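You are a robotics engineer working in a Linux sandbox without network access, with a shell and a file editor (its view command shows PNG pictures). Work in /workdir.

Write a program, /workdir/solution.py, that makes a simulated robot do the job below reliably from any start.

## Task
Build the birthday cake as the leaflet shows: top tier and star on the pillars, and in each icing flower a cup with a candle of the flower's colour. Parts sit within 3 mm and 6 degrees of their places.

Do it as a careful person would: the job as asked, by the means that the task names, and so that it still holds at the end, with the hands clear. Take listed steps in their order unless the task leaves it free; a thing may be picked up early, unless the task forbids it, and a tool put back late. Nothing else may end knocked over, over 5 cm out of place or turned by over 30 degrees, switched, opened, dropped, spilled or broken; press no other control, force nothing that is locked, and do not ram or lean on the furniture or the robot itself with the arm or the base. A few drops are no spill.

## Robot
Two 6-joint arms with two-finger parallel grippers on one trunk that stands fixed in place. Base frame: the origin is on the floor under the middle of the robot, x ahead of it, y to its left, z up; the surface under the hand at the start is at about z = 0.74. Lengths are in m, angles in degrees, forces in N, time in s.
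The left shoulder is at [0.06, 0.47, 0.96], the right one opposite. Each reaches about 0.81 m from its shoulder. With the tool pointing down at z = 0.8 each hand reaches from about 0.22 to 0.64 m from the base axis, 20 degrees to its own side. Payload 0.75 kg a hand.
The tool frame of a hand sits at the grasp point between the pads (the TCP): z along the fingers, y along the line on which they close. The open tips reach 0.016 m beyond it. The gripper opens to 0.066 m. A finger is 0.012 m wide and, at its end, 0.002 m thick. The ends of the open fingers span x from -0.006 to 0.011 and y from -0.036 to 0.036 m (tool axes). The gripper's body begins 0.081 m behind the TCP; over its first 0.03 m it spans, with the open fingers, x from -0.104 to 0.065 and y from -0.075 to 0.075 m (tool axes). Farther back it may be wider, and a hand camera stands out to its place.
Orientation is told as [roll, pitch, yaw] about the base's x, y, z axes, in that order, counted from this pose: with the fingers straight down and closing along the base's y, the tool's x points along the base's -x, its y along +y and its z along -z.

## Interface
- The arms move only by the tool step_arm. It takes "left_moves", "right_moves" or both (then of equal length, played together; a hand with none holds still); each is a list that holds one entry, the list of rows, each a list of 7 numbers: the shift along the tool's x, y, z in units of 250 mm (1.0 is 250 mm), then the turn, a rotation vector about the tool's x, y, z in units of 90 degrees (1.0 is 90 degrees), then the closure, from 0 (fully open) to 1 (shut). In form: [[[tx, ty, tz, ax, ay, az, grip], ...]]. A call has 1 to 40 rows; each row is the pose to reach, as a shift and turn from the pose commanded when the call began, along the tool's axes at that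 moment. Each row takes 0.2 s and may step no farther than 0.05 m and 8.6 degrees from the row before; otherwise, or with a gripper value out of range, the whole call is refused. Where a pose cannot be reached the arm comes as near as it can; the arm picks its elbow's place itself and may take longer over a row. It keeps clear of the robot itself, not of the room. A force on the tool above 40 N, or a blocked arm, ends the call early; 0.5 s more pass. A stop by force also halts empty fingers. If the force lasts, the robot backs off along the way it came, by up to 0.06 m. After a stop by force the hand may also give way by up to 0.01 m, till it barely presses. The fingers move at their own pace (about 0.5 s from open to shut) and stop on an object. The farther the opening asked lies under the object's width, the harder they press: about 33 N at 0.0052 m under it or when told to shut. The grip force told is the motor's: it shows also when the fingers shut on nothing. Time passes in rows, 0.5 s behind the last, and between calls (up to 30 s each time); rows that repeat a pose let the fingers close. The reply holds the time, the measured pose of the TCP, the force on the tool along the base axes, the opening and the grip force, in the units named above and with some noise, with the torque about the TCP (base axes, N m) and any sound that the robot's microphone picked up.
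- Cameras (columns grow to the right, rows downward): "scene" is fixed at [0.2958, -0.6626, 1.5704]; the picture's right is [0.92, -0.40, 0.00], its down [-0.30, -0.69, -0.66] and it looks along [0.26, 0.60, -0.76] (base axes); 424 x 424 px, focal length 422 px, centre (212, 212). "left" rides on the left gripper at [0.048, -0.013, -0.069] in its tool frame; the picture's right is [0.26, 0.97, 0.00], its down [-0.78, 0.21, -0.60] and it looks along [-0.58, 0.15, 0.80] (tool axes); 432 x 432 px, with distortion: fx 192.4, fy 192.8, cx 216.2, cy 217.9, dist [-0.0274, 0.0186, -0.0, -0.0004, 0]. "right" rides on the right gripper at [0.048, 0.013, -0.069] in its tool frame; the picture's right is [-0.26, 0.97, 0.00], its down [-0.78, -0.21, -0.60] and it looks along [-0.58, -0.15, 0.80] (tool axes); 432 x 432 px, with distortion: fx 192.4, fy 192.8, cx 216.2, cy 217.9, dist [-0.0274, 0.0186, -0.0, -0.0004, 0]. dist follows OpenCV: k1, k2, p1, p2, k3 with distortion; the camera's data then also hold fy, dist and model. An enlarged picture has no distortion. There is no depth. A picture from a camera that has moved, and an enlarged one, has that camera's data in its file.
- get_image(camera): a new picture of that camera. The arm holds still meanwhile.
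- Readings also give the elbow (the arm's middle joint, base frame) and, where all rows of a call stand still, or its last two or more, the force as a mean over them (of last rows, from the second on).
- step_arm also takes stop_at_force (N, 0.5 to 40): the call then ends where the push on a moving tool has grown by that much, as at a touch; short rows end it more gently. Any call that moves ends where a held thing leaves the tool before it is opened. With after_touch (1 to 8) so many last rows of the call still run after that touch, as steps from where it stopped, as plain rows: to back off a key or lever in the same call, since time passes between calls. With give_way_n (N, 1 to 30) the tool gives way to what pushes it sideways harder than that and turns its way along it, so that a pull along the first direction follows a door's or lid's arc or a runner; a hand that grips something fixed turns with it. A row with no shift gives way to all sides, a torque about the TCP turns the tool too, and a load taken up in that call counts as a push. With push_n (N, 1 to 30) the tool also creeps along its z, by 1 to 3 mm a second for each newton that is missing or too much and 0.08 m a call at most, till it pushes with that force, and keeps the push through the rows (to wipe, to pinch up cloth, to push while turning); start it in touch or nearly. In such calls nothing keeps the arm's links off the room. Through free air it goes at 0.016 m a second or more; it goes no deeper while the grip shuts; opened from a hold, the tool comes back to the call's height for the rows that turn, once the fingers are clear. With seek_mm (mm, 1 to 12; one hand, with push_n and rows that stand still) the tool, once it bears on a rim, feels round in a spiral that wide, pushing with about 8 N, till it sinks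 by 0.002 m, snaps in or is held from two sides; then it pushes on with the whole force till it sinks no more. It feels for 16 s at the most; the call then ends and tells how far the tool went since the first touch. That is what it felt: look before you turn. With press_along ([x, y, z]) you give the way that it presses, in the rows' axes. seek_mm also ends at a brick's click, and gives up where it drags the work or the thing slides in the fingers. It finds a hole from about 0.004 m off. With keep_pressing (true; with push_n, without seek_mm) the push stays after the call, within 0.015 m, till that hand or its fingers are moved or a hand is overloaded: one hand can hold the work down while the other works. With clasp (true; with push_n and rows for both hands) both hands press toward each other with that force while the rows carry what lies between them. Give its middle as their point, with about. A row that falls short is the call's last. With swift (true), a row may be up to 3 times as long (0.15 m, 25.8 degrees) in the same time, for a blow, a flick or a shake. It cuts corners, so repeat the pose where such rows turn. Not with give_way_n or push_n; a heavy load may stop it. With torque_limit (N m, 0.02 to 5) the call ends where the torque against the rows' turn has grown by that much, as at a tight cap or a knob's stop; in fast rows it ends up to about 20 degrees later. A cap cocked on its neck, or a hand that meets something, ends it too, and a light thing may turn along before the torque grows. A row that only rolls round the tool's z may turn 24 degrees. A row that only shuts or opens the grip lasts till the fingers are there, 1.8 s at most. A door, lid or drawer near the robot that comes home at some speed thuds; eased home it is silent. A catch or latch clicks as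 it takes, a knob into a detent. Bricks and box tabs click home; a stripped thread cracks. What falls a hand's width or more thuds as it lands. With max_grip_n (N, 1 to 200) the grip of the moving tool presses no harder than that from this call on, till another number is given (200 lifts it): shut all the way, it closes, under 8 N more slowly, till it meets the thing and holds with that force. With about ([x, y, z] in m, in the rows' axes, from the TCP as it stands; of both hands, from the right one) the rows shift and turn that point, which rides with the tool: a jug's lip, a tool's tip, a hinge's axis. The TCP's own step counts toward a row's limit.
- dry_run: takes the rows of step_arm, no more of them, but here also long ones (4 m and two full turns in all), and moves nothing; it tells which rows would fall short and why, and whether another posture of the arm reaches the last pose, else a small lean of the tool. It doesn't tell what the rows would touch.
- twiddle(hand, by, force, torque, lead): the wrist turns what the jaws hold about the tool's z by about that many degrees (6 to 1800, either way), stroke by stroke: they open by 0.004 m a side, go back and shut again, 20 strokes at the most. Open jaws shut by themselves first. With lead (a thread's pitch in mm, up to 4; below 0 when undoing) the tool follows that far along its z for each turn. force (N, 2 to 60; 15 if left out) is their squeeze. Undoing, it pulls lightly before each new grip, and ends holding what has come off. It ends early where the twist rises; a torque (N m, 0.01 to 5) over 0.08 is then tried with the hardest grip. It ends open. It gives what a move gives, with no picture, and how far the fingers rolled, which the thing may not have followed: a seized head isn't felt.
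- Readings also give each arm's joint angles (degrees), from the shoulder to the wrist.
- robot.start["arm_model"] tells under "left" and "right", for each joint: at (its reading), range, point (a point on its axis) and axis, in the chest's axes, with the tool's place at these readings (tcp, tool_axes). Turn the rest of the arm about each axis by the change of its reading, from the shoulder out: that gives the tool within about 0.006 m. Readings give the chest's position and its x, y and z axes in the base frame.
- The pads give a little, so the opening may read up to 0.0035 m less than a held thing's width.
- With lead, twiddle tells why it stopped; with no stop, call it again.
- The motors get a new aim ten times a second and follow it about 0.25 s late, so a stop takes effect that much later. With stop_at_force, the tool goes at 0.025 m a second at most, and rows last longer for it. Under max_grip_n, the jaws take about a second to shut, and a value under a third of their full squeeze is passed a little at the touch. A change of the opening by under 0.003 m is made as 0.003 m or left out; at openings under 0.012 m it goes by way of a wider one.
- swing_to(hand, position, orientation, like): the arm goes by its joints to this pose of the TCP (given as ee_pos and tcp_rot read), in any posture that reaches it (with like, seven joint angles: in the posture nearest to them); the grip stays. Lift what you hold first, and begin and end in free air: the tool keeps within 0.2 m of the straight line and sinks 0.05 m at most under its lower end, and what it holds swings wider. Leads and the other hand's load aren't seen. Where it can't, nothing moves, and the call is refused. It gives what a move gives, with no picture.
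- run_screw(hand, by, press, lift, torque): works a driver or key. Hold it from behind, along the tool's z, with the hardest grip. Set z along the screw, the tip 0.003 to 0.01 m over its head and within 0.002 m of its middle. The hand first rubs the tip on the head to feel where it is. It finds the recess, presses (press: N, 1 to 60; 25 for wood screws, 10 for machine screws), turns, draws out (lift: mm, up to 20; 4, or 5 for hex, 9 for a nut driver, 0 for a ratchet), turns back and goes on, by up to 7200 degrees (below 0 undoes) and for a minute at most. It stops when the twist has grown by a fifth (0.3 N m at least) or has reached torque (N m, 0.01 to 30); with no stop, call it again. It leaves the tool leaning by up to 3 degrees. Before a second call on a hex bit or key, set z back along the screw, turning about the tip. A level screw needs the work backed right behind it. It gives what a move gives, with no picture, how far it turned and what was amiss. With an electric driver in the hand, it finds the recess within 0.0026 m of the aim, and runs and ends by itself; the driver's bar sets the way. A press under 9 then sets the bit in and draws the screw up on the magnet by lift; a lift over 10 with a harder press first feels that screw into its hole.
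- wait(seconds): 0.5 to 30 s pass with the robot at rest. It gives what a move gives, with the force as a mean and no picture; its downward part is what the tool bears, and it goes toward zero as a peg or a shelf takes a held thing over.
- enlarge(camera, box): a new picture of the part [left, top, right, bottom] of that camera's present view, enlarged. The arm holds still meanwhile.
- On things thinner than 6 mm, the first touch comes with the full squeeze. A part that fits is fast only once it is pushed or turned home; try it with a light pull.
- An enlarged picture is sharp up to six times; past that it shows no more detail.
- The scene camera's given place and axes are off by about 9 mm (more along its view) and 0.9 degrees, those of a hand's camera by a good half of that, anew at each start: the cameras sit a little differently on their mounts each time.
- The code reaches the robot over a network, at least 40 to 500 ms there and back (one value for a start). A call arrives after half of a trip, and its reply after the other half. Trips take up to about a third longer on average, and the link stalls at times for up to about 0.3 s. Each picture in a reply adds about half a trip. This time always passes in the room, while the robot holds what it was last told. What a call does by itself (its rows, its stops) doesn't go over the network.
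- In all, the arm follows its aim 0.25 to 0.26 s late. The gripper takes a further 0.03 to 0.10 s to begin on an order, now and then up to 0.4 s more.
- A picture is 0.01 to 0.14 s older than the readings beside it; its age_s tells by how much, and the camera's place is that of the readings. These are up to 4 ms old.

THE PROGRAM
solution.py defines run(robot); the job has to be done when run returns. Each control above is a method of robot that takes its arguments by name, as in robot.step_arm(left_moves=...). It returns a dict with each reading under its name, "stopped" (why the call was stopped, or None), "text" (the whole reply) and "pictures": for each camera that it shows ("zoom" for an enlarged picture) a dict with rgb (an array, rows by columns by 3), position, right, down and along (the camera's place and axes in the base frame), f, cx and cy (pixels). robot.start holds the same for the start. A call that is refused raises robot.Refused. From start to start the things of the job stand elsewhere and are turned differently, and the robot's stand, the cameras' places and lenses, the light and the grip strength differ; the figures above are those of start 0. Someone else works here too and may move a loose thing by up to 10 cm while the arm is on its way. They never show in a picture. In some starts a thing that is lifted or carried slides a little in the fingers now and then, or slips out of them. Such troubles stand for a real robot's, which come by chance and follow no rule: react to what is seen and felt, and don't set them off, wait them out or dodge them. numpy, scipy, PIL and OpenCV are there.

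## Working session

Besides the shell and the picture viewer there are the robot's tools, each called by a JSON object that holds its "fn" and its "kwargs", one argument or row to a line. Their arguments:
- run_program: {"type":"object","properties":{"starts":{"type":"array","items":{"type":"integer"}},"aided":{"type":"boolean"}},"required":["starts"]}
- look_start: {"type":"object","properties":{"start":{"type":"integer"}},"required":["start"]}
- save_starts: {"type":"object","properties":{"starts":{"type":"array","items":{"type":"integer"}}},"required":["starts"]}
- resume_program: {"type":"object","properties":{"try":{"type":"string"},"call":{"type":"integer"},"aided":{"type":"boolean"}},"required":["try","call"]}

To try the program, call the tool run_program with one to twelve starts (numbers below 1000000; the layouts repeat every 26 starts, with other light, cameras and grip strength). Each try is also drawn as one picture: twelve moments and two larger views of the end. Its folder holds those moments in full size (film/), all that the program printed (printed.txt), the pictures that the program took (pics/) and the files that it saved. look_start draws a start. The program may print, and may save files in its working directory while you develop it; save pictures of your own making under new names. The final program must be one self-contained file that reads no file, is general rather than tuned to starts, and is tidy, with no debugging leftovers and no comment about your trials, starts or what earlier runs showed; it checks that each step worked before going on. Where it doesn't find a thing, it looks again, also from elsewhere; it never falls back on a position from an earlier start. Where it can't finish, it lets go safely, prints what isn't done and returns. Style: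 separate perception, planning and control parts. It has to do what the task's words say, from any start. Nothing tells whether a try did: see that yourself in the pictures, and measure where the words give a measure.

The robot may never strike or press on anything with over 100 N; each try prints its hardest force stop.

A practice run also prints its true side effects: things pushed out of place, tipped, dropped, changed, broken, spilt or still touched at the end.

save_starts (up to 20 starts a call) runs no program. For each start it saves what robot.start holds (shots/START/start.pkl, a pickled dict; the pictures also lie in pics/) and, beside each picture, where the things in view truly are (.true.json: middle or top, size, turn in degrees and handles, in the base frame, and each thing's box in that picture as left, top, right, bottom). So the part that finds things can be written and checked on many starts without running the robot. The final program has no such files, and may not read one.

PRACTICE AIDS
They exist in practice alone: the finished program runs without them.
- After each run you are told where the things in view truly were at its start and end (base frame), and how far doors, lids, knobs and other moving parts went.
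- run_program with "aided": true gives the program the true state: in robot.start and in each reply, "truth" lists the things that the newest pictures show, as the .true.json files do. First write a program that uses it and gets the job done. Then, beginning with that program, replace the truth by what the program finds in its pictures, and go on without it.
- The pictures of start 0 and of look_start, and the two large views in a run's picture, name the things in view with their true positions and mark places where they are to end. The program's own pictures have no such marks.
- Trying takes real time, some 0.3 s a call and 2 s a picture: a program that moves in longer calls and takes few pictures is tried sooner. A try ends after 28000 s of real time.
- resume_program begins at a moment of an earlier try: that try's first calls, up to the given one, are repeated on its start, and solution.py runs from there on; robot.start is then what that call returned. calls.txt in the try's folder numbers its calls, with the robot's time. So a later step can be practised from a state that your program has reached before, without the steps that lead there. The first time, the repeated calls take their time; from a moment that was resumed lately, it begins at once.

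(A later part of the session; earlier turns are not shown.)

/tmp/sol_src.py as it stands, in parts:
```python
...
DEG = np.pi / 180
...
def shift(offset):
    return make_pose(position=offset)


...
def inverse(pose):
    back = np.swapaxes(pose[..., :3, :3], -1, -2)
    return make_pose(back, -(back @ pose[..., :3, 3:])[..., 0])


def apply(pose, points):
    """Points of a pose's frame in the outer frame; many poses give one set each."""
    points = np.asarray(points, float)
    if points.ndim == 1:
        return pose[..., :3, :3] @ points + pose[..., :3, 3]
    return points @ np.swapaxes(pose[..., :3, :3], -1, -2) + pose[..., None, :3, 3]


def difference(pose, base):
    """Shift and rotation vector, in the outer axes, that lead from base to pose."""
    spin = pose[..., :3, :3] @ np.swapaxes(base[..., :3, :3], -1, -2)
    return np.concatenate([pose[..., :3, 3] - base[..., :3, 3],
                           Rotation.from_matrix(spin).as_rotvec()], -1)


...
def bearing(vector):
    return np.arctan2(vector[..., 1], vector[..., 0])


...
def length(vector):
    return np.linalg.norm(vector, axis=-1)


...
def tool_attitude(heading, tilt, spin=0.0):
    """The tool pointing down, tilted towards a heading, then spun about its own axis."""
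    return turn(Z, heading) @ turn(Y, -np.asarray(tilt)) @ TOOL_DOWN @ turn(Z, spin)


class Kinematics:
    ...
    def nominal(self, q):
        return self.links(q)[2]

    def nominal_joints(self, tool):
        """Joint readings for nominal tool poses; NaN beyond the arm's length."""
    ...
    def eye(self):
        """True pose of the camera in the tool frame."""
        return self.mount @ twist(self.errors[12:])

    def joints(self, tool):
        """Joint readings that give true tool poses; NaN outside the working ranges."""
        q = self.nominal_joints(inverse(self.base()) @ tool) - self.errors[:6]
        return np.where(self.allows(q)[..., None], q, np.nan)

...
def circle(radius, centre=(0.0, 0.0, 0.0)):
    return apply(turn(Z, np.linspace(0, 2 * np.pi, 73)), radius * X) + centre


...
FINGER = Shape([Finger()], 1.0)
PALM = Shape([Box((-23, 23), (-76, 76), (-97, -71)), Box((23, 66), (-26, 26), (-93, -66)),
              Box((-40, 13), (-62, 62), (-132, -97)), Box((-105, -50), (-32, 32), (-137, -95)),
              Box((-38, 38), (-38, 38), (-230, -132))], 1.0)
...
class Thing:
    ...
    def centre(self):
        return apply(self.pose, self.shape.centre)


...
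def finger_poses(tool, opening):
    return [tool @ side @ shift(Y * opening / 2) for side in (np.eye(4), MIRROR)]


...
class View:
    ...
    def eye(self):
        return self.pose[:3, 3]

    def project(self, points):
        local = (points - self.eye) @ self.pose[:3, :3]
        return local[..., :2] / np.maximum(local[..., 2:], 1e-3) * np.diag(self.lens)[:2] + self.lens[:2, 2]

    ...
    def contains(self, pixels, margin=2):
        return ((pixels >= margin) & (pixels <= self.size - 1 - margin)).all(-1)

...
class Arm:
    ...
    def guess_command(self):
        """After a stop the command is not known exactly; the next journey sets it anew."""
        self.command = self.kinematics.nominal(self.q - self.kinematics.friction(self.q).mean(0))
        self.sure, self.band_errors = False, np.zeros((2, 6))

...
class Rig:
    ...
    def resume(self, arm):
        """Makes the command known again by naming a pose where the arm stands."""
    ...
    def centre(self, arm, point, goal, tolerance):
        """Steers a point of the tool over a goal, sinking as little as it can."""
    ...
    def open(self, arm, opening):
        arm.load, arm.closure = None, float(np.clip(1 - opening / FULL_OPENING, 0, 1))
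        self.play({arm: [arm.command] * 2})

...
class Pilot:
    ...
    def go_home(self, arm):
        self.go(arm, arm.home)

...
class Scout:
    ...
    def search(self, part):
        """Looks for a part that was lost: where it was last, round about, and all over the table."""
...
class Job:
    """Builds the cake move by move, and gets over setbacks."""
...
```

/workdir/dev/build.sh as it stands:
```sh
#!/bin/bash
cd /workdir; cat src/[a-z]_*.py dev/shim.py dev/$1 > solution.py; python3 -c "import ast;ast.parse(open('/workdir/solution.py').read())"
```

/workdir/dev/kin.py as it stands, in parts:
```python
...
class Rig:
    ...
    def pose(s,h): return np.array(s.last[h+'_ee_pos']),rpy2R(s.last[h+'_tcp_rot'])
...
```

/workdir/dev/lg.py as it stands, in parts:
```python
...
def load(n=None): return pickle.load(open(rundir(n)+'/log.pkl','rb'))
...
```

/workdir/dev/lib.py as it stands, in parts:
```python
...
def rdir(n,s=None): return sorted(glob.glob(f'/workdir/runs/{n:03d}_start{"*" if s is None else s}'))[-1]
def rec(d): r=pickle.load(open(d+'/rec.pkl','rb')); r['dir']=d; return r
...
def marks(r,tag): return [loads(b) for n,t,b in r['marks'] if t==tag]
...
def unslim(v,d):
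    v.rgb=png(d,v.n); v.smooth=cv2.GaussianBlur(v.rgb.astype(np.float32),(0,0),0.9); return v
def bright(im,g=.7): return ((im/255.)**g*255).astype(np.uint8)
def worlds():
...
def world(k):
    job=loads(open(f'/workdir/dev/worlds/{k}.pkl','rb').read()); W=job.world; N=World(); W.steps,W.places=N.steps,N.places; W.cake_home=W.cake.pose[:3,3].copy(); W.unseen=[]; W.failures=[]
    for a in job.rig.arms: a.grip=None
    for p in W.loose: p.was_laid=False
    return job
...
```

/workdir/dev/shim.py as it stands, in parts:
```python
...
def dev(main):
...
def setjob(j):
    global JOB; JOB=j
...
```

```bash
cd /workdir; ls runs | tr '\n' ' '; cd dev; cat > t28.py <<'E'
from lib import *
for k in worlds():
    W=world(k).world
    print(k,[tuple(p.centre[:2].round(3).tolist()) for p in W.loose if p.name=='cup' and (p.centre[0]<.26 or p.centre[0]>.68)])
E
python3 t28.py; cat x9.py
```

```text
003_start0 004_start2 005_start2 006_start5 007_start2 008_start2 009_start2 010_start17 010_start2 011_start18 012_start1 012_start14 012_start23 012_start4 012_start7 013_start18 014_start18 015_start18 016_start18 017_start26 017_start27 017_start28 017_start29 017_start30 017_start31 018_start27 018_start29 018_start32 018_start33 018_start34 018_start35 018_start36 018_start37 018_start38 018_start39 018_start40 019_start27 020_start27 021_start27 022_start27 023_start27 024_start27 025_start55 026_start55 0 [(0.69, 0.29)]
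1 []
2 []
3 []
4 [(0.706, 0.27)]
5 [(0.212, 0.505), (0.178, 0.332)]
6 []
7 [(0.714, 0.181)]
8 []
9 []
10 [(0.253, 0.233)]
11 [(0.247, 0.328)]
12 [(0.726, 0.389)]
13 []
14 [(0.253, 0.191)]
def main(robot):
    job=Job(robot); setjob(job); rig=job.rig; L=rig.arms[0]; rig.resume(L)
    base=np.radians([54.3,33.3,118,85.2,25,52])*L.kinematics.signs
    for name,q in [('same',base)]+[(f'j{i}{d:+}',base+np.eye(6)[i]*d*DEG) for i,d in ((4,-2),(4,-6),(4,-12),(3,-4),(3,4),(3,15),(3,-15),(2,2),(2,5),(0,-2),(0,-5))]:
        way=np.linspace(L.q,q,12)[1:]; poses=L.kinematics.nominal(way)
        steps=difference(inverse(L.command)@poses,np.eye(4))/np.repeat([.25,np.pi/2],3)
        r=robot.dry_run(left_moves=[np.c_[steps,[0]*len(steps)].tolist()])
        print(name,poses[-1][:3,3],r['text'][:330].replace('\n',' '))
run=dev(main)
```

```bash
cd /workdir/dev; cat > t29.py <<'E'
from lib import *
d=rdir(17,31); r=rec(d); ims=[]
for tag,v,th in marks(r,'view'):
    if tag=='examine' and np.linalg.norm(th[-1].centre[:2]-[.178,.332])<.03:
        v=unslim(v,d); ims.append(cv2.resize(bright(v.rgb),(400,400))); print(v.n,v.eye)
        if len(ims)==2: break
ov=[(tag,v) for tag,v,th in marks(r,'view') if tag=='overview']
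for tag,v in ov:
    p=v.project(np.array([.178,.332,.745]))
    if v.contains(p) and len(ims)<6:
        v=unslim(v,d); im=bright(v.rgb).copy(); cv2.circle(im,tuple(p.astype(int).tolist()),12,(255,0,0),1)
        for z in (.77,.85):
            pts=v.project(np.c_[[.182]*30,np.linspace(0,.64,30),[z]*30]).astype(np.int32)
            for q in pts: cv2.circle(im,tuple(q.tolist()),1,(0,255,0) if z<.8 else (255,255,0),-1)
        ims.append(cv2.resize(im,(400,400)))
while len(ims)%3: ims.append(ims[0]*0)
cv2.imwrite('/workdir/pics/o.png',np.vstack([np.hstack(ims[i:i+3]) for i in range(0,len(ims),3)])[...,::-1])
E
python3 t29.py
```

```text
74 [0.167 0.428 0.97 ]
75 [0.183 0.176 0.938]
```

View /workdir/pics/o.png

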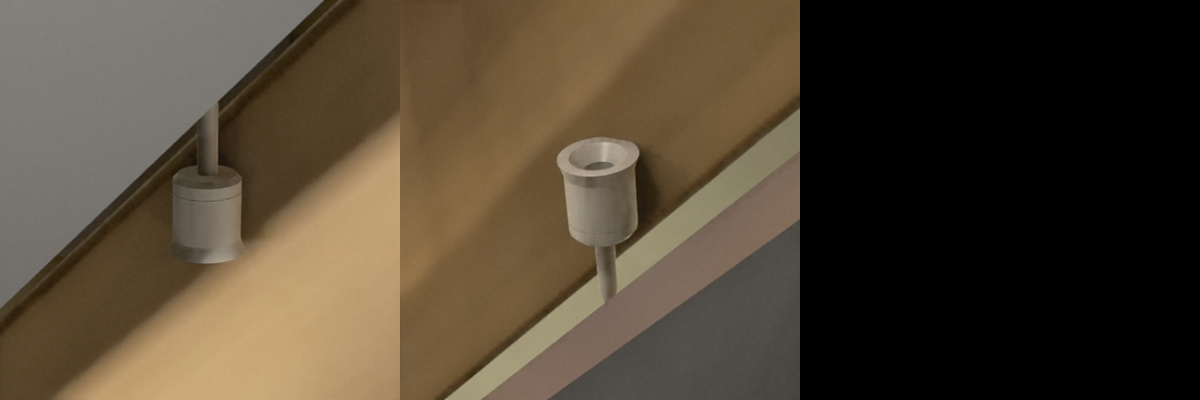

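{"fn": "look_start", "kwargs": {
  "start": 31
}}

```text
t: 0.0
left_ee_pos: [0.3552, 0.3841, 1.0775]
left_tcp_rot: [0.0, 0.5, 0.0]
left_force: [0.4, 0.0, 0.7]
left_moment: [0.07, 0.06, 0.0]
left_opening: 0.066
left_gripper_force: 0.0
left_joint angles: [16.2, -9.5, 0.0, 97.3, 0.1, 92.7, 16.1]
left_elbow: [0.0689, 0.467, 1.2659]
right_ee_pos: [0.2899, 0.007, 1.0218]
right_tcp_rot: [-0.8, 0.4, 0.1]
right_force: [0.2, 1.0, 0.6]
right_moment: [0.02, 0.01, 0.0]
right_opening: 0.066
right_gripper_force: 0.1
right_joint angles: [64.3, 41.1, 0.0, 34.5, 0.0, 105.3, 64.1]
right_elbow: [0.165, -0.2521, 1.1469]
chest position: [-0.0, -0.0001, 0.9598]
chest axes: [[1.0, 0.0, 0.0], [0.0, 1.0, 0.0], [0.0, 0.0, 1.0]]
pictures: runs/027_start31/pics/000_scene.png, runs/027_start31/pics/000_right.png, runs/027_start31/pics/000_left.png
```

View /workdir/runs/027_start31/pics/000_scene.png

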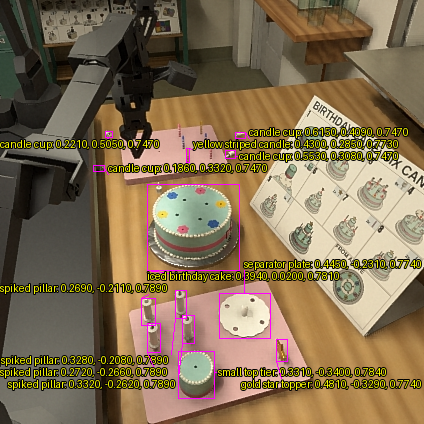

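```bash
cd /workdir; ls runs/017_start31 runs/027_start31/pics; grep -ai "cup" runs/017_start31/*.txt | grep -v examined | head; cd dev; python3 - <<'E'
from lib import *
W=world(5).world
for p in W.loose:
    if p.name=='cup': print(p.centre,p.pose[:3,2])
print(W.cake.pose[:3,3])
E
```

```text
runs/017_start31:
calls.txt
film
film.png
full.txt
pics
printed.txt
rec.pkl
solution.py

runs/027_start31/pics:
000_left.json
000_left.png
000_right.json
000_right.png
000_scene.json
000_scene.png
[0.348 0.473 0.746] [-0.999 -0.029  0.031]
[0.332 0.197 0.755] [ 0.002  0.    -1.   ]
[0.546 0.31  0.746] [0.892 0.447 0.071]
[0.607 0.411 0.746] [-0.967 -0.247  0.055]
[0.212 0.505 0.746] [ 0.328 -0.942  0.068]
[0.178 0.332 0.745] [ 0.758 -0.651  0.036]
[0.388 0.02  0.822]
```

```bash
cd /workdir; cat runs/026_start55/full.txt | cut -c1-420 | head -14; python3 - <<'E'
import pickle
r=pickle.load(open('/workdir/runs/026_start55/rec.pkl','rb'))
l=r['log'][1]; print({k:v for k,v in l['reply'].items()}, l['dt'])
E
```

```text
same [0.248 0.064 0.753] every row is in reach
j4-2 [0.254 0.066 0.75 ] every row is in reach
j4-6 [0.267 0.071 0.747] every row is in reach
j4-12 [0.285 0.079 0.742] every row is in reach
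j3-4 [0.251 0.06  0.756] every row is in reach
j3+4 [0.246 0.069 0.75 ] every row is in reach
j3+15 [0.241 0.082 0.742] every row is in reach
j3-15 [0.26  0.049 0.763] every row is in reach
j2+2 [0.239 0.076 0.745] left hand would fall short: row 11 (row 11: the arm would meet the robot's body; short by 0.016 m and 4.0 degrees; no clear posture reaches the last pose from here; it does with the tool turned by [-8.0, 11.0, -6.0] degrees about the base axes)
j2+5 [0.226 0.095 0.735] left hand would fall short: row 11 (row 11: the arm would meet the robot's body; short by 0.041 m and 12.0 degrees; no clear posture reaches the last pose from here; it does with the tool turned by [-9.0, 11.0, -5.0] degrees about the base axes)
j0-2 [0.234 0.058 0.753] left hand would fall short: row 11 (row 11: the arm would meet the robot's body; short by 0.024 m and 6.0 degrees; no clear posture reaches the last pose from here; it does with the tool turned by [-8.0, 11.0, -7.0] degrees about the base axes)
j0-5 [0.212 0.049 0.753] left hand would fall short: row 10, 11 (row 10: the arm would meet the robot's body; short by 0.019 m and 6.0 degrees; no clear posture reaches the last pose from here)
{'stopped': None, 'text': 'every row is in reach', 'every row is in reach': '', 'pictures': {}} 0.08357477188110352
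```

```bash
cd /workdir/dev; cat > x9.py <<'E'
def main(robot):
    import re
    job=Job(robot); setjob(job); rig=job.rig; L=rig.arms[0]; job.pilot.go_home(rig.arms[1]); job.pilot.go_home(L); L.guess_command(); rig.resume(L); rng=np.random.default_rng(0); out=[]; K=L.kinematics
    while len(out)<900:
        A=tool_attitude(rng.uniform(-np.pi,np.pi),rng.uniform(0,60)*DEG*(rng.random()<.85),rng.uniform(-np.pi,np.pi)); y=rng.uniform(0,.55); z=rng.choice([.75,.755,.76,.77,.79,.81])
        if rng.random()<.7: P=shift(np.c_[np.linspace(.28,.28-.004*33,34),[y]*34,[z]*34])@A
        else: P=shift(np.c_[[rng.uniform(.13,.23)]*34,[y]*34,np.linspace(.88,.88-.004*33,34)])@A
        q=K.joints(P)
        if np.isnan(q).any(): continue
        poses=np.concatenate([K.nominal(np.linspace(L.q,K.nominal_joints(shift(.06*Z)@P[0]),6)[1:]),P])
        if np.isnan(poses).any(): continue
        steps=difference(inverse(L.command)@poses,np.eye(4))/np.repeat([.25,np.pi/2],3)
        try: r=robot.dry_run(left_moves=[np.c_[steps,[0.7]*len(steps)].tolist()])
        except robot.Refused as e: print(e); continue
        out.append((P,r['text']))
    pickle.dump(out,open('guard.pkl','wb')); print('#',out[0][1][:300])
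run=dev(main)
E
./build.sh x9.py
```

```text
(no output)
```

{"fn": "run_program", "kwargs": {
  "starts": [31]
}}

```text
start 31: the program ran to its end; ended at 97 s after 905 calls; force stops 0; side effects: none; picture: runs/028_start31/film.png
truly, at the start (base frame, m): iced birthday cake middle [0.394, 0.02, 0.781], turned 62.0 degrees; spiked pillar middle [0.269, -0.211, 0.789], turned -87.0 degrees; spiked pillar middle [0.328, -0.208, 0.789], turned -87.0 degrees; spiked pillar middle [0.272, -0.266, 0.789], turned -87.0 degrees; spiked pillar middle [0.332, -0.262, 0.789], turned -87.0 degrees; separator plate middle [0.445, -0.231, 0.774], turned -87.0 degrees; small top tier middle [0.331, -0.34, 0.784], turned -87.0 degrees; gold star topper middle [0.481, -0.329, 0.774], turned -87.0 degrees; candle cup middle [0.615, 0.409, 0.747], turned -61.0 degrees; pink striped candle middle [0.43, 0.415, 0.773], turned -90.0 degrees; candle cup middle [0.221, 0.505, 0.747], turned -160.0 degrees; blue striped candle middle [0.495, 0.35, 0.773], turned -90.0 degrees; candle cup middle [0.356, 0.472, 0.747], turned -88.0 degrees; yellow striped candle middle [0.43, 0.285, 0.773], turned -90.0 degrees; candle cup middle [0.553, 0.308, 0.747], turned 117.0 degrees; candle cup middle [0.186, 0.332, 0.747], turned 49.0 degrees
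truly, at the end (base frame, m): iced birthday cake middle [0.394, 0.02, 0.781], turned 62.0 degrees; spiked pillar middle [0.269, -0.211, 0.789], turned -87.0 degrees; spiked pillar middle [0.328, -0.208, 0.789], turned -87.0 degrees; spiked pillar middle [0.272, -0.266, 0.789], turned -87.0 degrees; spiked pillar middle [0.332, -0.262, 0.789], turned -87.0 degrees; separator plate middle [0.445, -0.231, 0.774], turned -87.0 degrees; small top tier middle [0.331, -0.34, 0.784], turned -87.0 degrees; gold star topper middle [0.481, -0.329, 0.774], turned -87.0 degrees; candle cup middle [0.615, 0.409, 0.747], turned -61.0 degrees; pink striped candle middle [0.43, 0.415, 0.773], turned -90.0 degrees; candle cup middle [0.221, 0.505, 0.747], turned -160.0 degrees; blue striped candle middle [0.495, 0.35, 0.773], turned -90.0 degrees; candle cup middle [0.356, 0.472, 0.747], turned -88.0 degrees; yellow striped candle middle [0.43, 0.285, 0.773], turned -90.0 degrees; candle cup middle [0.553, 0.308, 0.747], turned 117.0 degrees; candle cup middle [0.186, 0.332, 0.747], turned 49.0 degrees
# left hand would fall short: row 14, 15, 16, 17, 18, 19, 20, 21, 22, 23, 24, 25, 26, 27, 28, 29, 30, 31, 32, 33, 34, 35, 36, 37, 38, 39 (row 14: the arm would meet the robot's body; short by 0.005 m and 0.0 degrees; no clear posture reaches the last pose from here)

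calls 905 pics 0 sim 7 real 291 in calls 288
```

```bash
cd /workdir/dev; cat > t30.py <<'E'
from lib import *
import re
out=pickle.load(open('/workdir/runs/028_start31/guard.pkl','rb')); last=[];first=[];free=[];oth=0
for P,t in out:
    m=re.search(r'\(row (\d+): ([^;]*);',t)
    if not m: free.append(P[-1]); continue
    i=int(m[1])-6
    if 'body' not in m[2] or i<1: oth+=1; continue
    last.append(P[i-1]); first.append(P[i])
last,first,free=map(np.array,(last,first,free)); print(len(last),len(free),oth)
mid=(last+first)/2
pts=np.vstack([*(apply(p,FINGER.corners) for p in finger_poses(np.eye(4),.02)),PALM.corners]); nf=2*len(FINGER.corners)
def dist(T,b):
    p=apply(T,pts); be=np.stack([p[...,0]-b[0],np.maximum(p[...,2]-b[1],b[2]-p[...,2])],-1); d=length(np.maximum(be,0))+np.minimum(be.max(-1),0); return d.min(-1),d.argmin(-1)
best=[]
for x in np.arange(.12,.2,.005):
    for z in np.arange(.76,.86,.005):
        d,i=dist(mid,(x,z,.7)); best.append((np.abs(d-np.median(d)).mean(),x,z,np.median(d)))
best.sort(); print(np.array(best[:6])*1000)
b=(*best[0][1:3],.7); d,i=dist(mid,b)
print('pct',np.percentile(d,[1,5,25,50,75,95,99])*1000)
for name,sel in (('finger',i<nf),('palm',i>=nf)): print(name,sel.sum(),np.percentile(d[sel],[1,5,25,50,75,95,99])*1000)
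for lo in np.arange(0,.55,.05):
    s=(mid[:,1,3]>lo)&(mid[:,1,3]<lo+.05); print(round(lo,2),s.sum(),np.percentile(d[s],[5,50,95])*1000 if s.any() else '')
print('free',np.percentile(dist(free,b)[0],[0,1,5,25])*1000)
o=np.argsort(-d)[:12]
for k in o: print(mid[k][:3,3],d[k]*1000,pts[i[k]]*1000,apply(mid[k],pts[i[k]]))
pickle.dump((mid,free),open('/tmp/guard.pkl','wb'))
E
python3 t30.py
```

```text
679 17 204
[[  6.973 200.    850.    -16.   ]
 [  6.981 195.    845.    -11.   ]
 [  7.032 190.    840.     -6.   ]
 [  7.108 200.    855.    -19.866]
 [  7.115 195.    850.    -14.866]
 [  7.147 200.    845.    -13.368]]
pct [-39.394 -31.807 -23.383 -16.    -10.737  -4.969   0.748]
finger 431 [-31.083 -23.583 -16.771 -13.244  -8.528  -4.585   3.756]
palm 248 [-43.844 -36.637 -28.887 -24.378 -19.     -9.     -2.032]
0.0 80 [-28.636 -16.568  -5.052]
0.05 73 [-30.854 -16.     -4.166]
0.1 86 [-29.108 -16.271  -5.046]
0.15 73 [-29.882 -15.925  -5.127]
0.2 68 [-28.673 -17.179  -5.049]
0.25 67 [-31.308 -16.     -5.34 ]
0.3 62 [-30.878 -16.357  -4.275]
0.35 64 [-26.693 -13.395  -5.962]
0.4 40 [-37.579 -19.411   3.906]
0.45 28 [-33.046 -14.934  -7.341]
0.5 38 [-41.021 -15.15   -0.314]
free [-24.741 -24.489 -23.477 -15.475]
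[0.22  0.37  0.878] 23.05331075143397 [  0. -12.  16.] [0.221 0.363 0.859]
[0.212 0.41  0.874] 12.732841304511481 [  0. -12.  16.] [0.207 0.424 0.861]
[0.182 0.449 0.874] 5.3669808129734875 [  0. -12.  16.] [0.177 0.444 0.855]
[0.23  0.517 0.79 ] 3.9137263020671833 [-26.067 -37.2   -43.   ] [0.204 0.539 0.843]
[0.225 0.447 0.838] 3.8288118516383953 [ 14.9 -21.8  -8. ] [0.203 0.437 0.852]
[0.218 0.531 0.755] 3.585131977582534 [-26.067 -37.2   -43.   ] [0.204 0.558 0.809]
[0.135 0.313 0.874] 1.5594682041688568 [ -7.667 -76.    -71.   ] [0.193 0.397 0.852]
[0.142 0.104 0.87 ] 0.5196865227733438 [  0. -12.  16.] [0.147 0.102 0.851]
[0.149 0.133 0.866] -0.07842126144774753 [-23. -76. -71.] [0.13  0.029 0.85 ]
[0.226 0.509 0.77 ] -1.002553864581479 [-23.   45.6 -71. ] [0.197 0.533 0.849]
[0.154 0.34  0.87 ] -1.1792221383087886 [  8.5 -12.   16. ] [0.15  0.344 0.849]
[0.222 0.448 0.81 ] -1.2970728434736067 [-26.067  37.2   -43.   ] [0.199 0.401 0.844]
```

```bash
cd /workdir/dev; cat > t31.py <<'E'
from lib import *
mid,free=pickle.load(open('/tmp/guard.pkl','rb'))
mid=mid[mid[:,1,3]<.33]
tilt=np.degrees(np.arccos(-mid[:,2,2]))
s=tilt<1
rows=sorted((round(m[2,3],3),round(bearing(m[:3,0])/DEG),round(m[0,3],3)) for m in mid[s])
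for r in rows: print(*map(float,r),end=' | ')
print()
from scipy.optimize import least_squares
def dist(p,b):
    be=np.stack([p[...,0]-b[0],p[...,2]-b[1]],-1); return length(np.maximum(be,0))+np.minimum(be.max(-1),0)
rng=np.random.default_rng(0); res=[]
for n in (2,4,6):
  best=None
  for tr in range(12):
    c=np.c_[rng.uniform(-.06,.04,n),rng.uniform(0,.05,n)*(rng.random(n)<.7),rng.uniform(-.12,.01,n),[.04]*n]
    def f(v):
        c=v[2:].reshape(-1,4); C=np.vstack([c,c*[1,-1,1,1]])
        return np.r_[(dist(apply(mid,C[:,:3]),v[:2])-C[:,3]).min(1)*1000,(v[:2]-[.17,.81])*30]
    r=least_squares(f,np.r_[.17,.81,c.ravel()],loss='soft_l1',f_scale=2,x_scale=.01)
    if best is None or r.cost<best.cost: best=r
  print(n,np.abs(best.fun).mean(),best.x[:2]*1000); print((best.x[2:].reshape(-1,4)*1000).round())
E
OMP_NUM_THREADS=1 python3 t31.py
```

```text
0.75 -173.0 0.238 | 0.75 -171.0 0.238 | 0.75 -166.0 0.234 | 0.75 -102.0 0.25 | 0.75 -10.0 0.214 | 0.75 -2.0 0.214 | 0.75 29.0 0.226 | 0.75 99.0 0.25 | 0.75 161.0 0.242 | 0.75 171.0 0.242 | 0.755 -176.0 0.238 | 0.755 -135.0 0.238 | 0.755 -131.0 0.242 | 0.755 -1.0 0.202 | 0.755 17.0 0.218 | 0.755 46.0 0.242 | 0.755 64.0 0.25 | 0.755 109.0 0.25 | 0.755 117.0 0.246 | 0.755 129.0 0.242 | 0.755 170.0 0.238 | 0.755 175.0 0.238 | 0.76 -167.0 0.23 | 0.76 -131.0 0.242 | 0.76 -126.0 0.246 | 0.76 -113.0 0.25 | 0.76 -112.0 0.25 | 0.76 -109.0 0.25 | 0.76 14.0 0.214 | 0.76 16.0 0.218 | 0.76 33.0 0.23 | 0.76 54.0 0.246 | 0.76 120.0 0.246 | 0.76 126.0 0.246 | 0.76 133.0 0.238 | 0.76 145.0 0.23 | 0.76 155.0 0.234 | 0.762 -179.0 0.208 | 0.77 -112.0 0.242 | 0.77 -110.0 0.238 | 0.77 -92.0 0.234 | 0.77 24.0 0.226 | 0.77 48.0 0.238 | 0.77 84.0 0.238 | 0.77 118.0 0.242 | 0.77 123.0 0.238 | 0.77 160.0 0.222 | 0.79 -168.0 0.21 | 0.79 -164.0 0.218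 | 0.79 -131.0 0.234 | 0.79 -131.0 0.234 | 0.79 -123.0 0.238 | 0.79 -95.0 0.234 | 0.79 -78.0 0.238 | 0.79 10.0 0.21 | 0.79 40.0 0.23 | 0.79 76.0 0.238 | 0.79 80.0 0.238 | 0.79 111.0 0.238 | 0.79 135.0 0.234 | 0.79 171.0 0.21 | 0.794 -158.0 0.218 | 0.798 -152.0 0.221 | 0.81 -165.0 0.206 | 0.81 -128.0 0.226 | 0.81 -8.0 0.198 | 0.81 60.0 0.23 | 0.81 132.0 0.226 | 0.81 143.0 0.218 | 0.81 147.0 0.218 | 0.81 158.0 0.21 | 0.81 168.0 0.202 | 0.814 26.0 0.212 | 0.818 19.0 0.205 | 0.822 -62.0 0.222 | 0.842 83.0 0.214 | 0.846 -118.0 0.213 | 0.85 -171.0 0.143 | 0.85 -168.0 0.138 | 0.85 -166.0 0.163 | 0.85 -144.0 0.155 | 0.85 -142.0 0.159 | 0.85 -130.0 0.184 | 0.85 -121.0 0.194 | 0.85 -119.0 0.162 | 0.85 -9.0 0.18 | 0.85 16.0 0.147 | 0.85 23.0 0.157 | 0.85 27.0 0.174 | 0.85 40.0 0.187 | 0.85 48.0 0.155 | 0.85 56.0 0.133 | 0.85 64.0 0.133 | 0.85 71.0 0.167 | 0.85 98.0 0.168 | 0.85 109.0 0.157 | 0.85 110.0 0.185 | 0.85 110.0 0.189 | 0.85 129.0 0.136 | 0.85 133.0 0.178 | 0.85 135.0 0.17 | 0.85 149.0 0.133 | 0.85 164.0 0.142 | 0.85 165.0 0.144 | 0.85 171.0 0.175 | 
2 3.836449463446095 [171.962 834.276]
[[  1.  29.  -9.  24.]
 [  3.  31. -76.  46.]]
4 2.386153940734107 [172.508 832.54 ]
[[ 60.  14. -79.   5.]
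 [  0.  47. -85.  35.]
 [  3.  32.   5.  13.]
 [  0.  35. -46.  34.]]
6 1.889990650982238 [173.506 833.474]
[[   3.   32.    6.   12.]
 [   0.   48.  -85.   32.]
 [   1.   36.  -50.   33.]
 [ -79.    1. -121.   38.]
 [  60.   13.  -78.    4.]
 [  -0.   37.  -23.   20.]]
```

```bash
cd /workdir/dev; sed -i 's/L.guess_command(); rig.resume(L); rng/rig.open(L,.02); L.guess_command(); rig.resume(L); rng/; s/len(out)<900/len(out)<400/' x9.py; ./build.sh x9.py
```

```text
(no output)
```

{"fn": "run_program", "kwargs": {
  "starts": [31]
}}

```text
start 31: the program ran to its end; ended at 47 s after 406 calls; force stops 0; side effects: none; picture: runs/029_start31/film.png
truly, at the start (base frame, m): iced birthday cake middle [0.394, 0.02, 0.781], turned 62.0 degrees; spiked pillar middle [0.269, -0.211, 0.789], turned -87.0 degrees; spiked pillar middle [0.328, -0.208, 0.789], turned -87.0 degrees; spiked pillar middle [0.272, -0.266, 0.789], turned -87.0 degrees; spiked pillar middle [0.332, -0.262, 0.789], turned -87.0 degrees; separator plate middle [0.445, -0.231, 0.774], turned -87.0 degrees; small top tier middle [0.331, -0.34, 0.784], turned -87.0 degrees; gold star topper middle [0.481, -0.329, 0.774], turned -87.0 degrees; candle cup middle [0.615, 0.409, 0.747], turned -61.0 degrees; pink striped candle middle [0.43, 0.415, 0.773], turned -90.0 degrees; candle cup middle [0.221, 0.505, 0.747], turned -160.0 degrees; blue striped candle middle [0.495, 0.35, 0.773], turned -90.0 degrees; candle cup middle [0.356, 0.472, 0.747], turned -88.0 degrees; yellow striped candle middle [0.43, 0.285, 0.773], turned -90.0 degrees; candle cup middle [0.553, 0.308, 0.747], turned 117.0 degrees; candle cup middle [0.186, 0.332, 0.747], turned 49.0 degrees
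truly, at the end (base frame, m): iced birthday cake middle [0.394, 0.02, 0.781], turned 62.0 degrees; spiked pillar middle [0.269, -0.211, 0.789], turned -87.0 degrees; spiked pillar middle [0.328, -0.208, 0.789], turned -87.0 degrees; spiked pillar middle [0.272, -0.266, 0.789], turned -87.0 degrees; spiked pillar middle [0.332, -0.262, 0.789], turned -87.0 degrees; separator plate middle [0.445, -0.231, 0.774], turned -87.0 degrees; small top tier middle [0.331, -0.34, 0.784], turned -87.0 degrees; gold star topper middle [0.481, -0.329, 0.774], turned -87.0 degrees; candle cup middle [0.615, 0.409, 0.747], turned -61.0 degrees; pink striped candle middle [0.43, 0.415, 0.773], turned -90.0 degrees; candle cup middle [0.221, 0.505, 0.747], turned -160.0 degrees; blue striped candle middle [0.495, 0.35, 0.773], turned -90.0 degrees; candle cup middle [0.356, 0.472, 0.747], turned -88.0 degrees; yellow striped candle middle [0.43, 0.285, 0.773], turned -90.0 degrees; candle cup middle [0.553, 0.308, 0.747], turned 117.0 degrees; blue striped candle middle [0.43, 0.35, 0.773], turned -90.0 degrees
# left hand would fall short: row 14, 15, 16, 17, 18, 19, 20, 21, 22, 23, 24, 25, 26, 27, 28, 29, 30, 31, 32, 33, 34, 35, 36, 37, 38, 39 (row 14: the arm would meet the robot's body; short by 0.005 m and 0.0 degrees; no clear posture reaches the last pose from here)

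calls 406 pics 0 sim 8 real 121 in calls 121
```

```bash
cd /workdir/dev; python3 - <<'E'
import pickle,re,glob
a=pickle.load(open('/workdir/runs/028_start31/guard.pkl','rb')); b=pickle.load(open(sorted(glob.glob('/workdir/runs/0*_start31/guard.pkl'))[-1],'rb'))
f=lambda t:(re.search(r'\(row (\d+)',t) or [0,99])[1]
print([(int(f(x[1])),int(f(y[1]))) for x,y in zip(a,b)][:80]); print(sum(f(x[1])!=f(y[1]) for x,y in zip(a,b)),len(b))
E
```

```text
[(14, 14), (14, 14), (12, 12), (24, 29), (22, 23), (6, 6), (14, 14), (21, 36), (23, 28), (21, 23), (24, 25), (4, 4), (24, 27), (5, 5), (5, 5), (5, 5), (19, 24), (23, 28), (24, 27), (19, 24), (18, 24), (14, 22), (19, 20), (28, 29), (24, 28), (14, 14), (25, 36), (14, 14), (26, 28), (15, 15), (28, 29), (12, 12), (21, 27), (12, 13), (15, 15), (14, 14), (5, 5), (14, 14), (4, 4), (23, 23), (5, 5), (31, 39), (14, 14), (27, 30), (5, 5), (5, 5), (17, 17), (18, 18), (25, 27), (24, 28), (6, 6), (24, 28), (13, 14), (5, 5), (25, 28), (13, 13), (19, 19), (22, 27), (8, 8), (5, 5), (6, 6), (18, 18), (13, 17), (5, 5), (23, 27), (26, 28), (23, 26), (18, 18), (18, 13), (14, 14), (27, 28), (17, 99), (23, 27), (14, 14), (6, 6), (22, 21), (5, 5), (19, 19), (17, 17), (4, 4)]
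204 400
```

```bash
cd /workdir/dev; sed -i 's#028_start31#029_start31#; s#^b=(\*best\[0\]\[1:3\],.7)#b=(.172,.833,.7)#' t30.py; python3 t30.py
```

```text
310 9 81
[[  3.356 190.    850.    -16.639]
 [  3.356 195.    855.    -21.639]
 [  3.359 185.    845.    -11.639]
 [  3.376 180.    840.     -6.639]
 [  3.41  175.    835.     -1.639]
 [  3.603 170.    830.      3.596]]
pct [-14.784  -7.604  -1.145   1.      2.99    6.292  21.776]
finger 191 [-7.322 -1.859  0.523  2.184  3.815  8.915 23.995]
palm 119 [-16.266 -11.619  -5.     -1.429   0.503   3.586  11.574]
0.0 41 [-7.769  0.559  3.859]
0.05 32 [-6.557  1.     5.235]
0.1 36 [-3.625  0.718  5.163]
0.15 30 [-10.75    1.053   4.436]
0.2 27 [-6.922  1.686  4.275]
0.25 28 [-7.438  1.     4.215]
0.3 31 [-7.209  0.448  4.238]
0.35 31 [-5.124  2.184 13.025]
0.4 18 [-11.627  -0.74    5.865]
0.45 17 [-6.456  0.369 20.296]
0.5 19 [-11.001   1.354  25.605]
free [ 1.123  1.368  2.344 14.685]
[0.23  0.517 0.79 ] 33.369806700010884 [-26.067 -37.2   -43.   ] [0.204 0.539 0.843]
[0.234 0.54  0.81 ] 24.74229001204665 [-21.4  33.2 -33. ] [0.195 0.543 0.843]
[0.218 0.399 0.81 ] 23.911796177325307 [-16.85  28.85 -23.  ] [0.194 0.404 0.842]
[0.226 0.458 0.79 ] 21.9634554629911 [-26.067 -37.2   -43.   ] [0.193 0.441 0.84 ]
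[0.222 0.465 0.81 ] 19.879372725439936 [ 66. -26. -66.] [0.158 0.406 0.853]
[0.164 0.387 0.87 ] 19.74148299098144 [  0. -12.  16.] [0.157 0.38  0.853]
[0.226 0.478 0.79 ] 13.753866177593496 [ 27.933 -37.2   -43.   ] [0.185 0.477 0.838]
[0.21  0.526 0.81 ] 13.256482688917547 [ 27.933  37.2   -43.   ] [0.185 0.473 0.833]
[0.23  0.539 0.77 ] 12.072621639985432 [  7.667  76.    -71.   ] [0.176 0.49  0.844]
[0.214 0.531 0.81 ] 11.616450661070951 [-19.1  31.1 -28. ] [0.182 0.513 0.838]
[0.21  0.105 0.75 ] 10.416021924706865 [-26.538  38.462 -48.   ] [0.182 0.068 0.798]
[0.222 0.546 0.79 ] 10.174527787111893 [-26.067 -37.2   -43.   ] [0.181 0.545 0.837]
```

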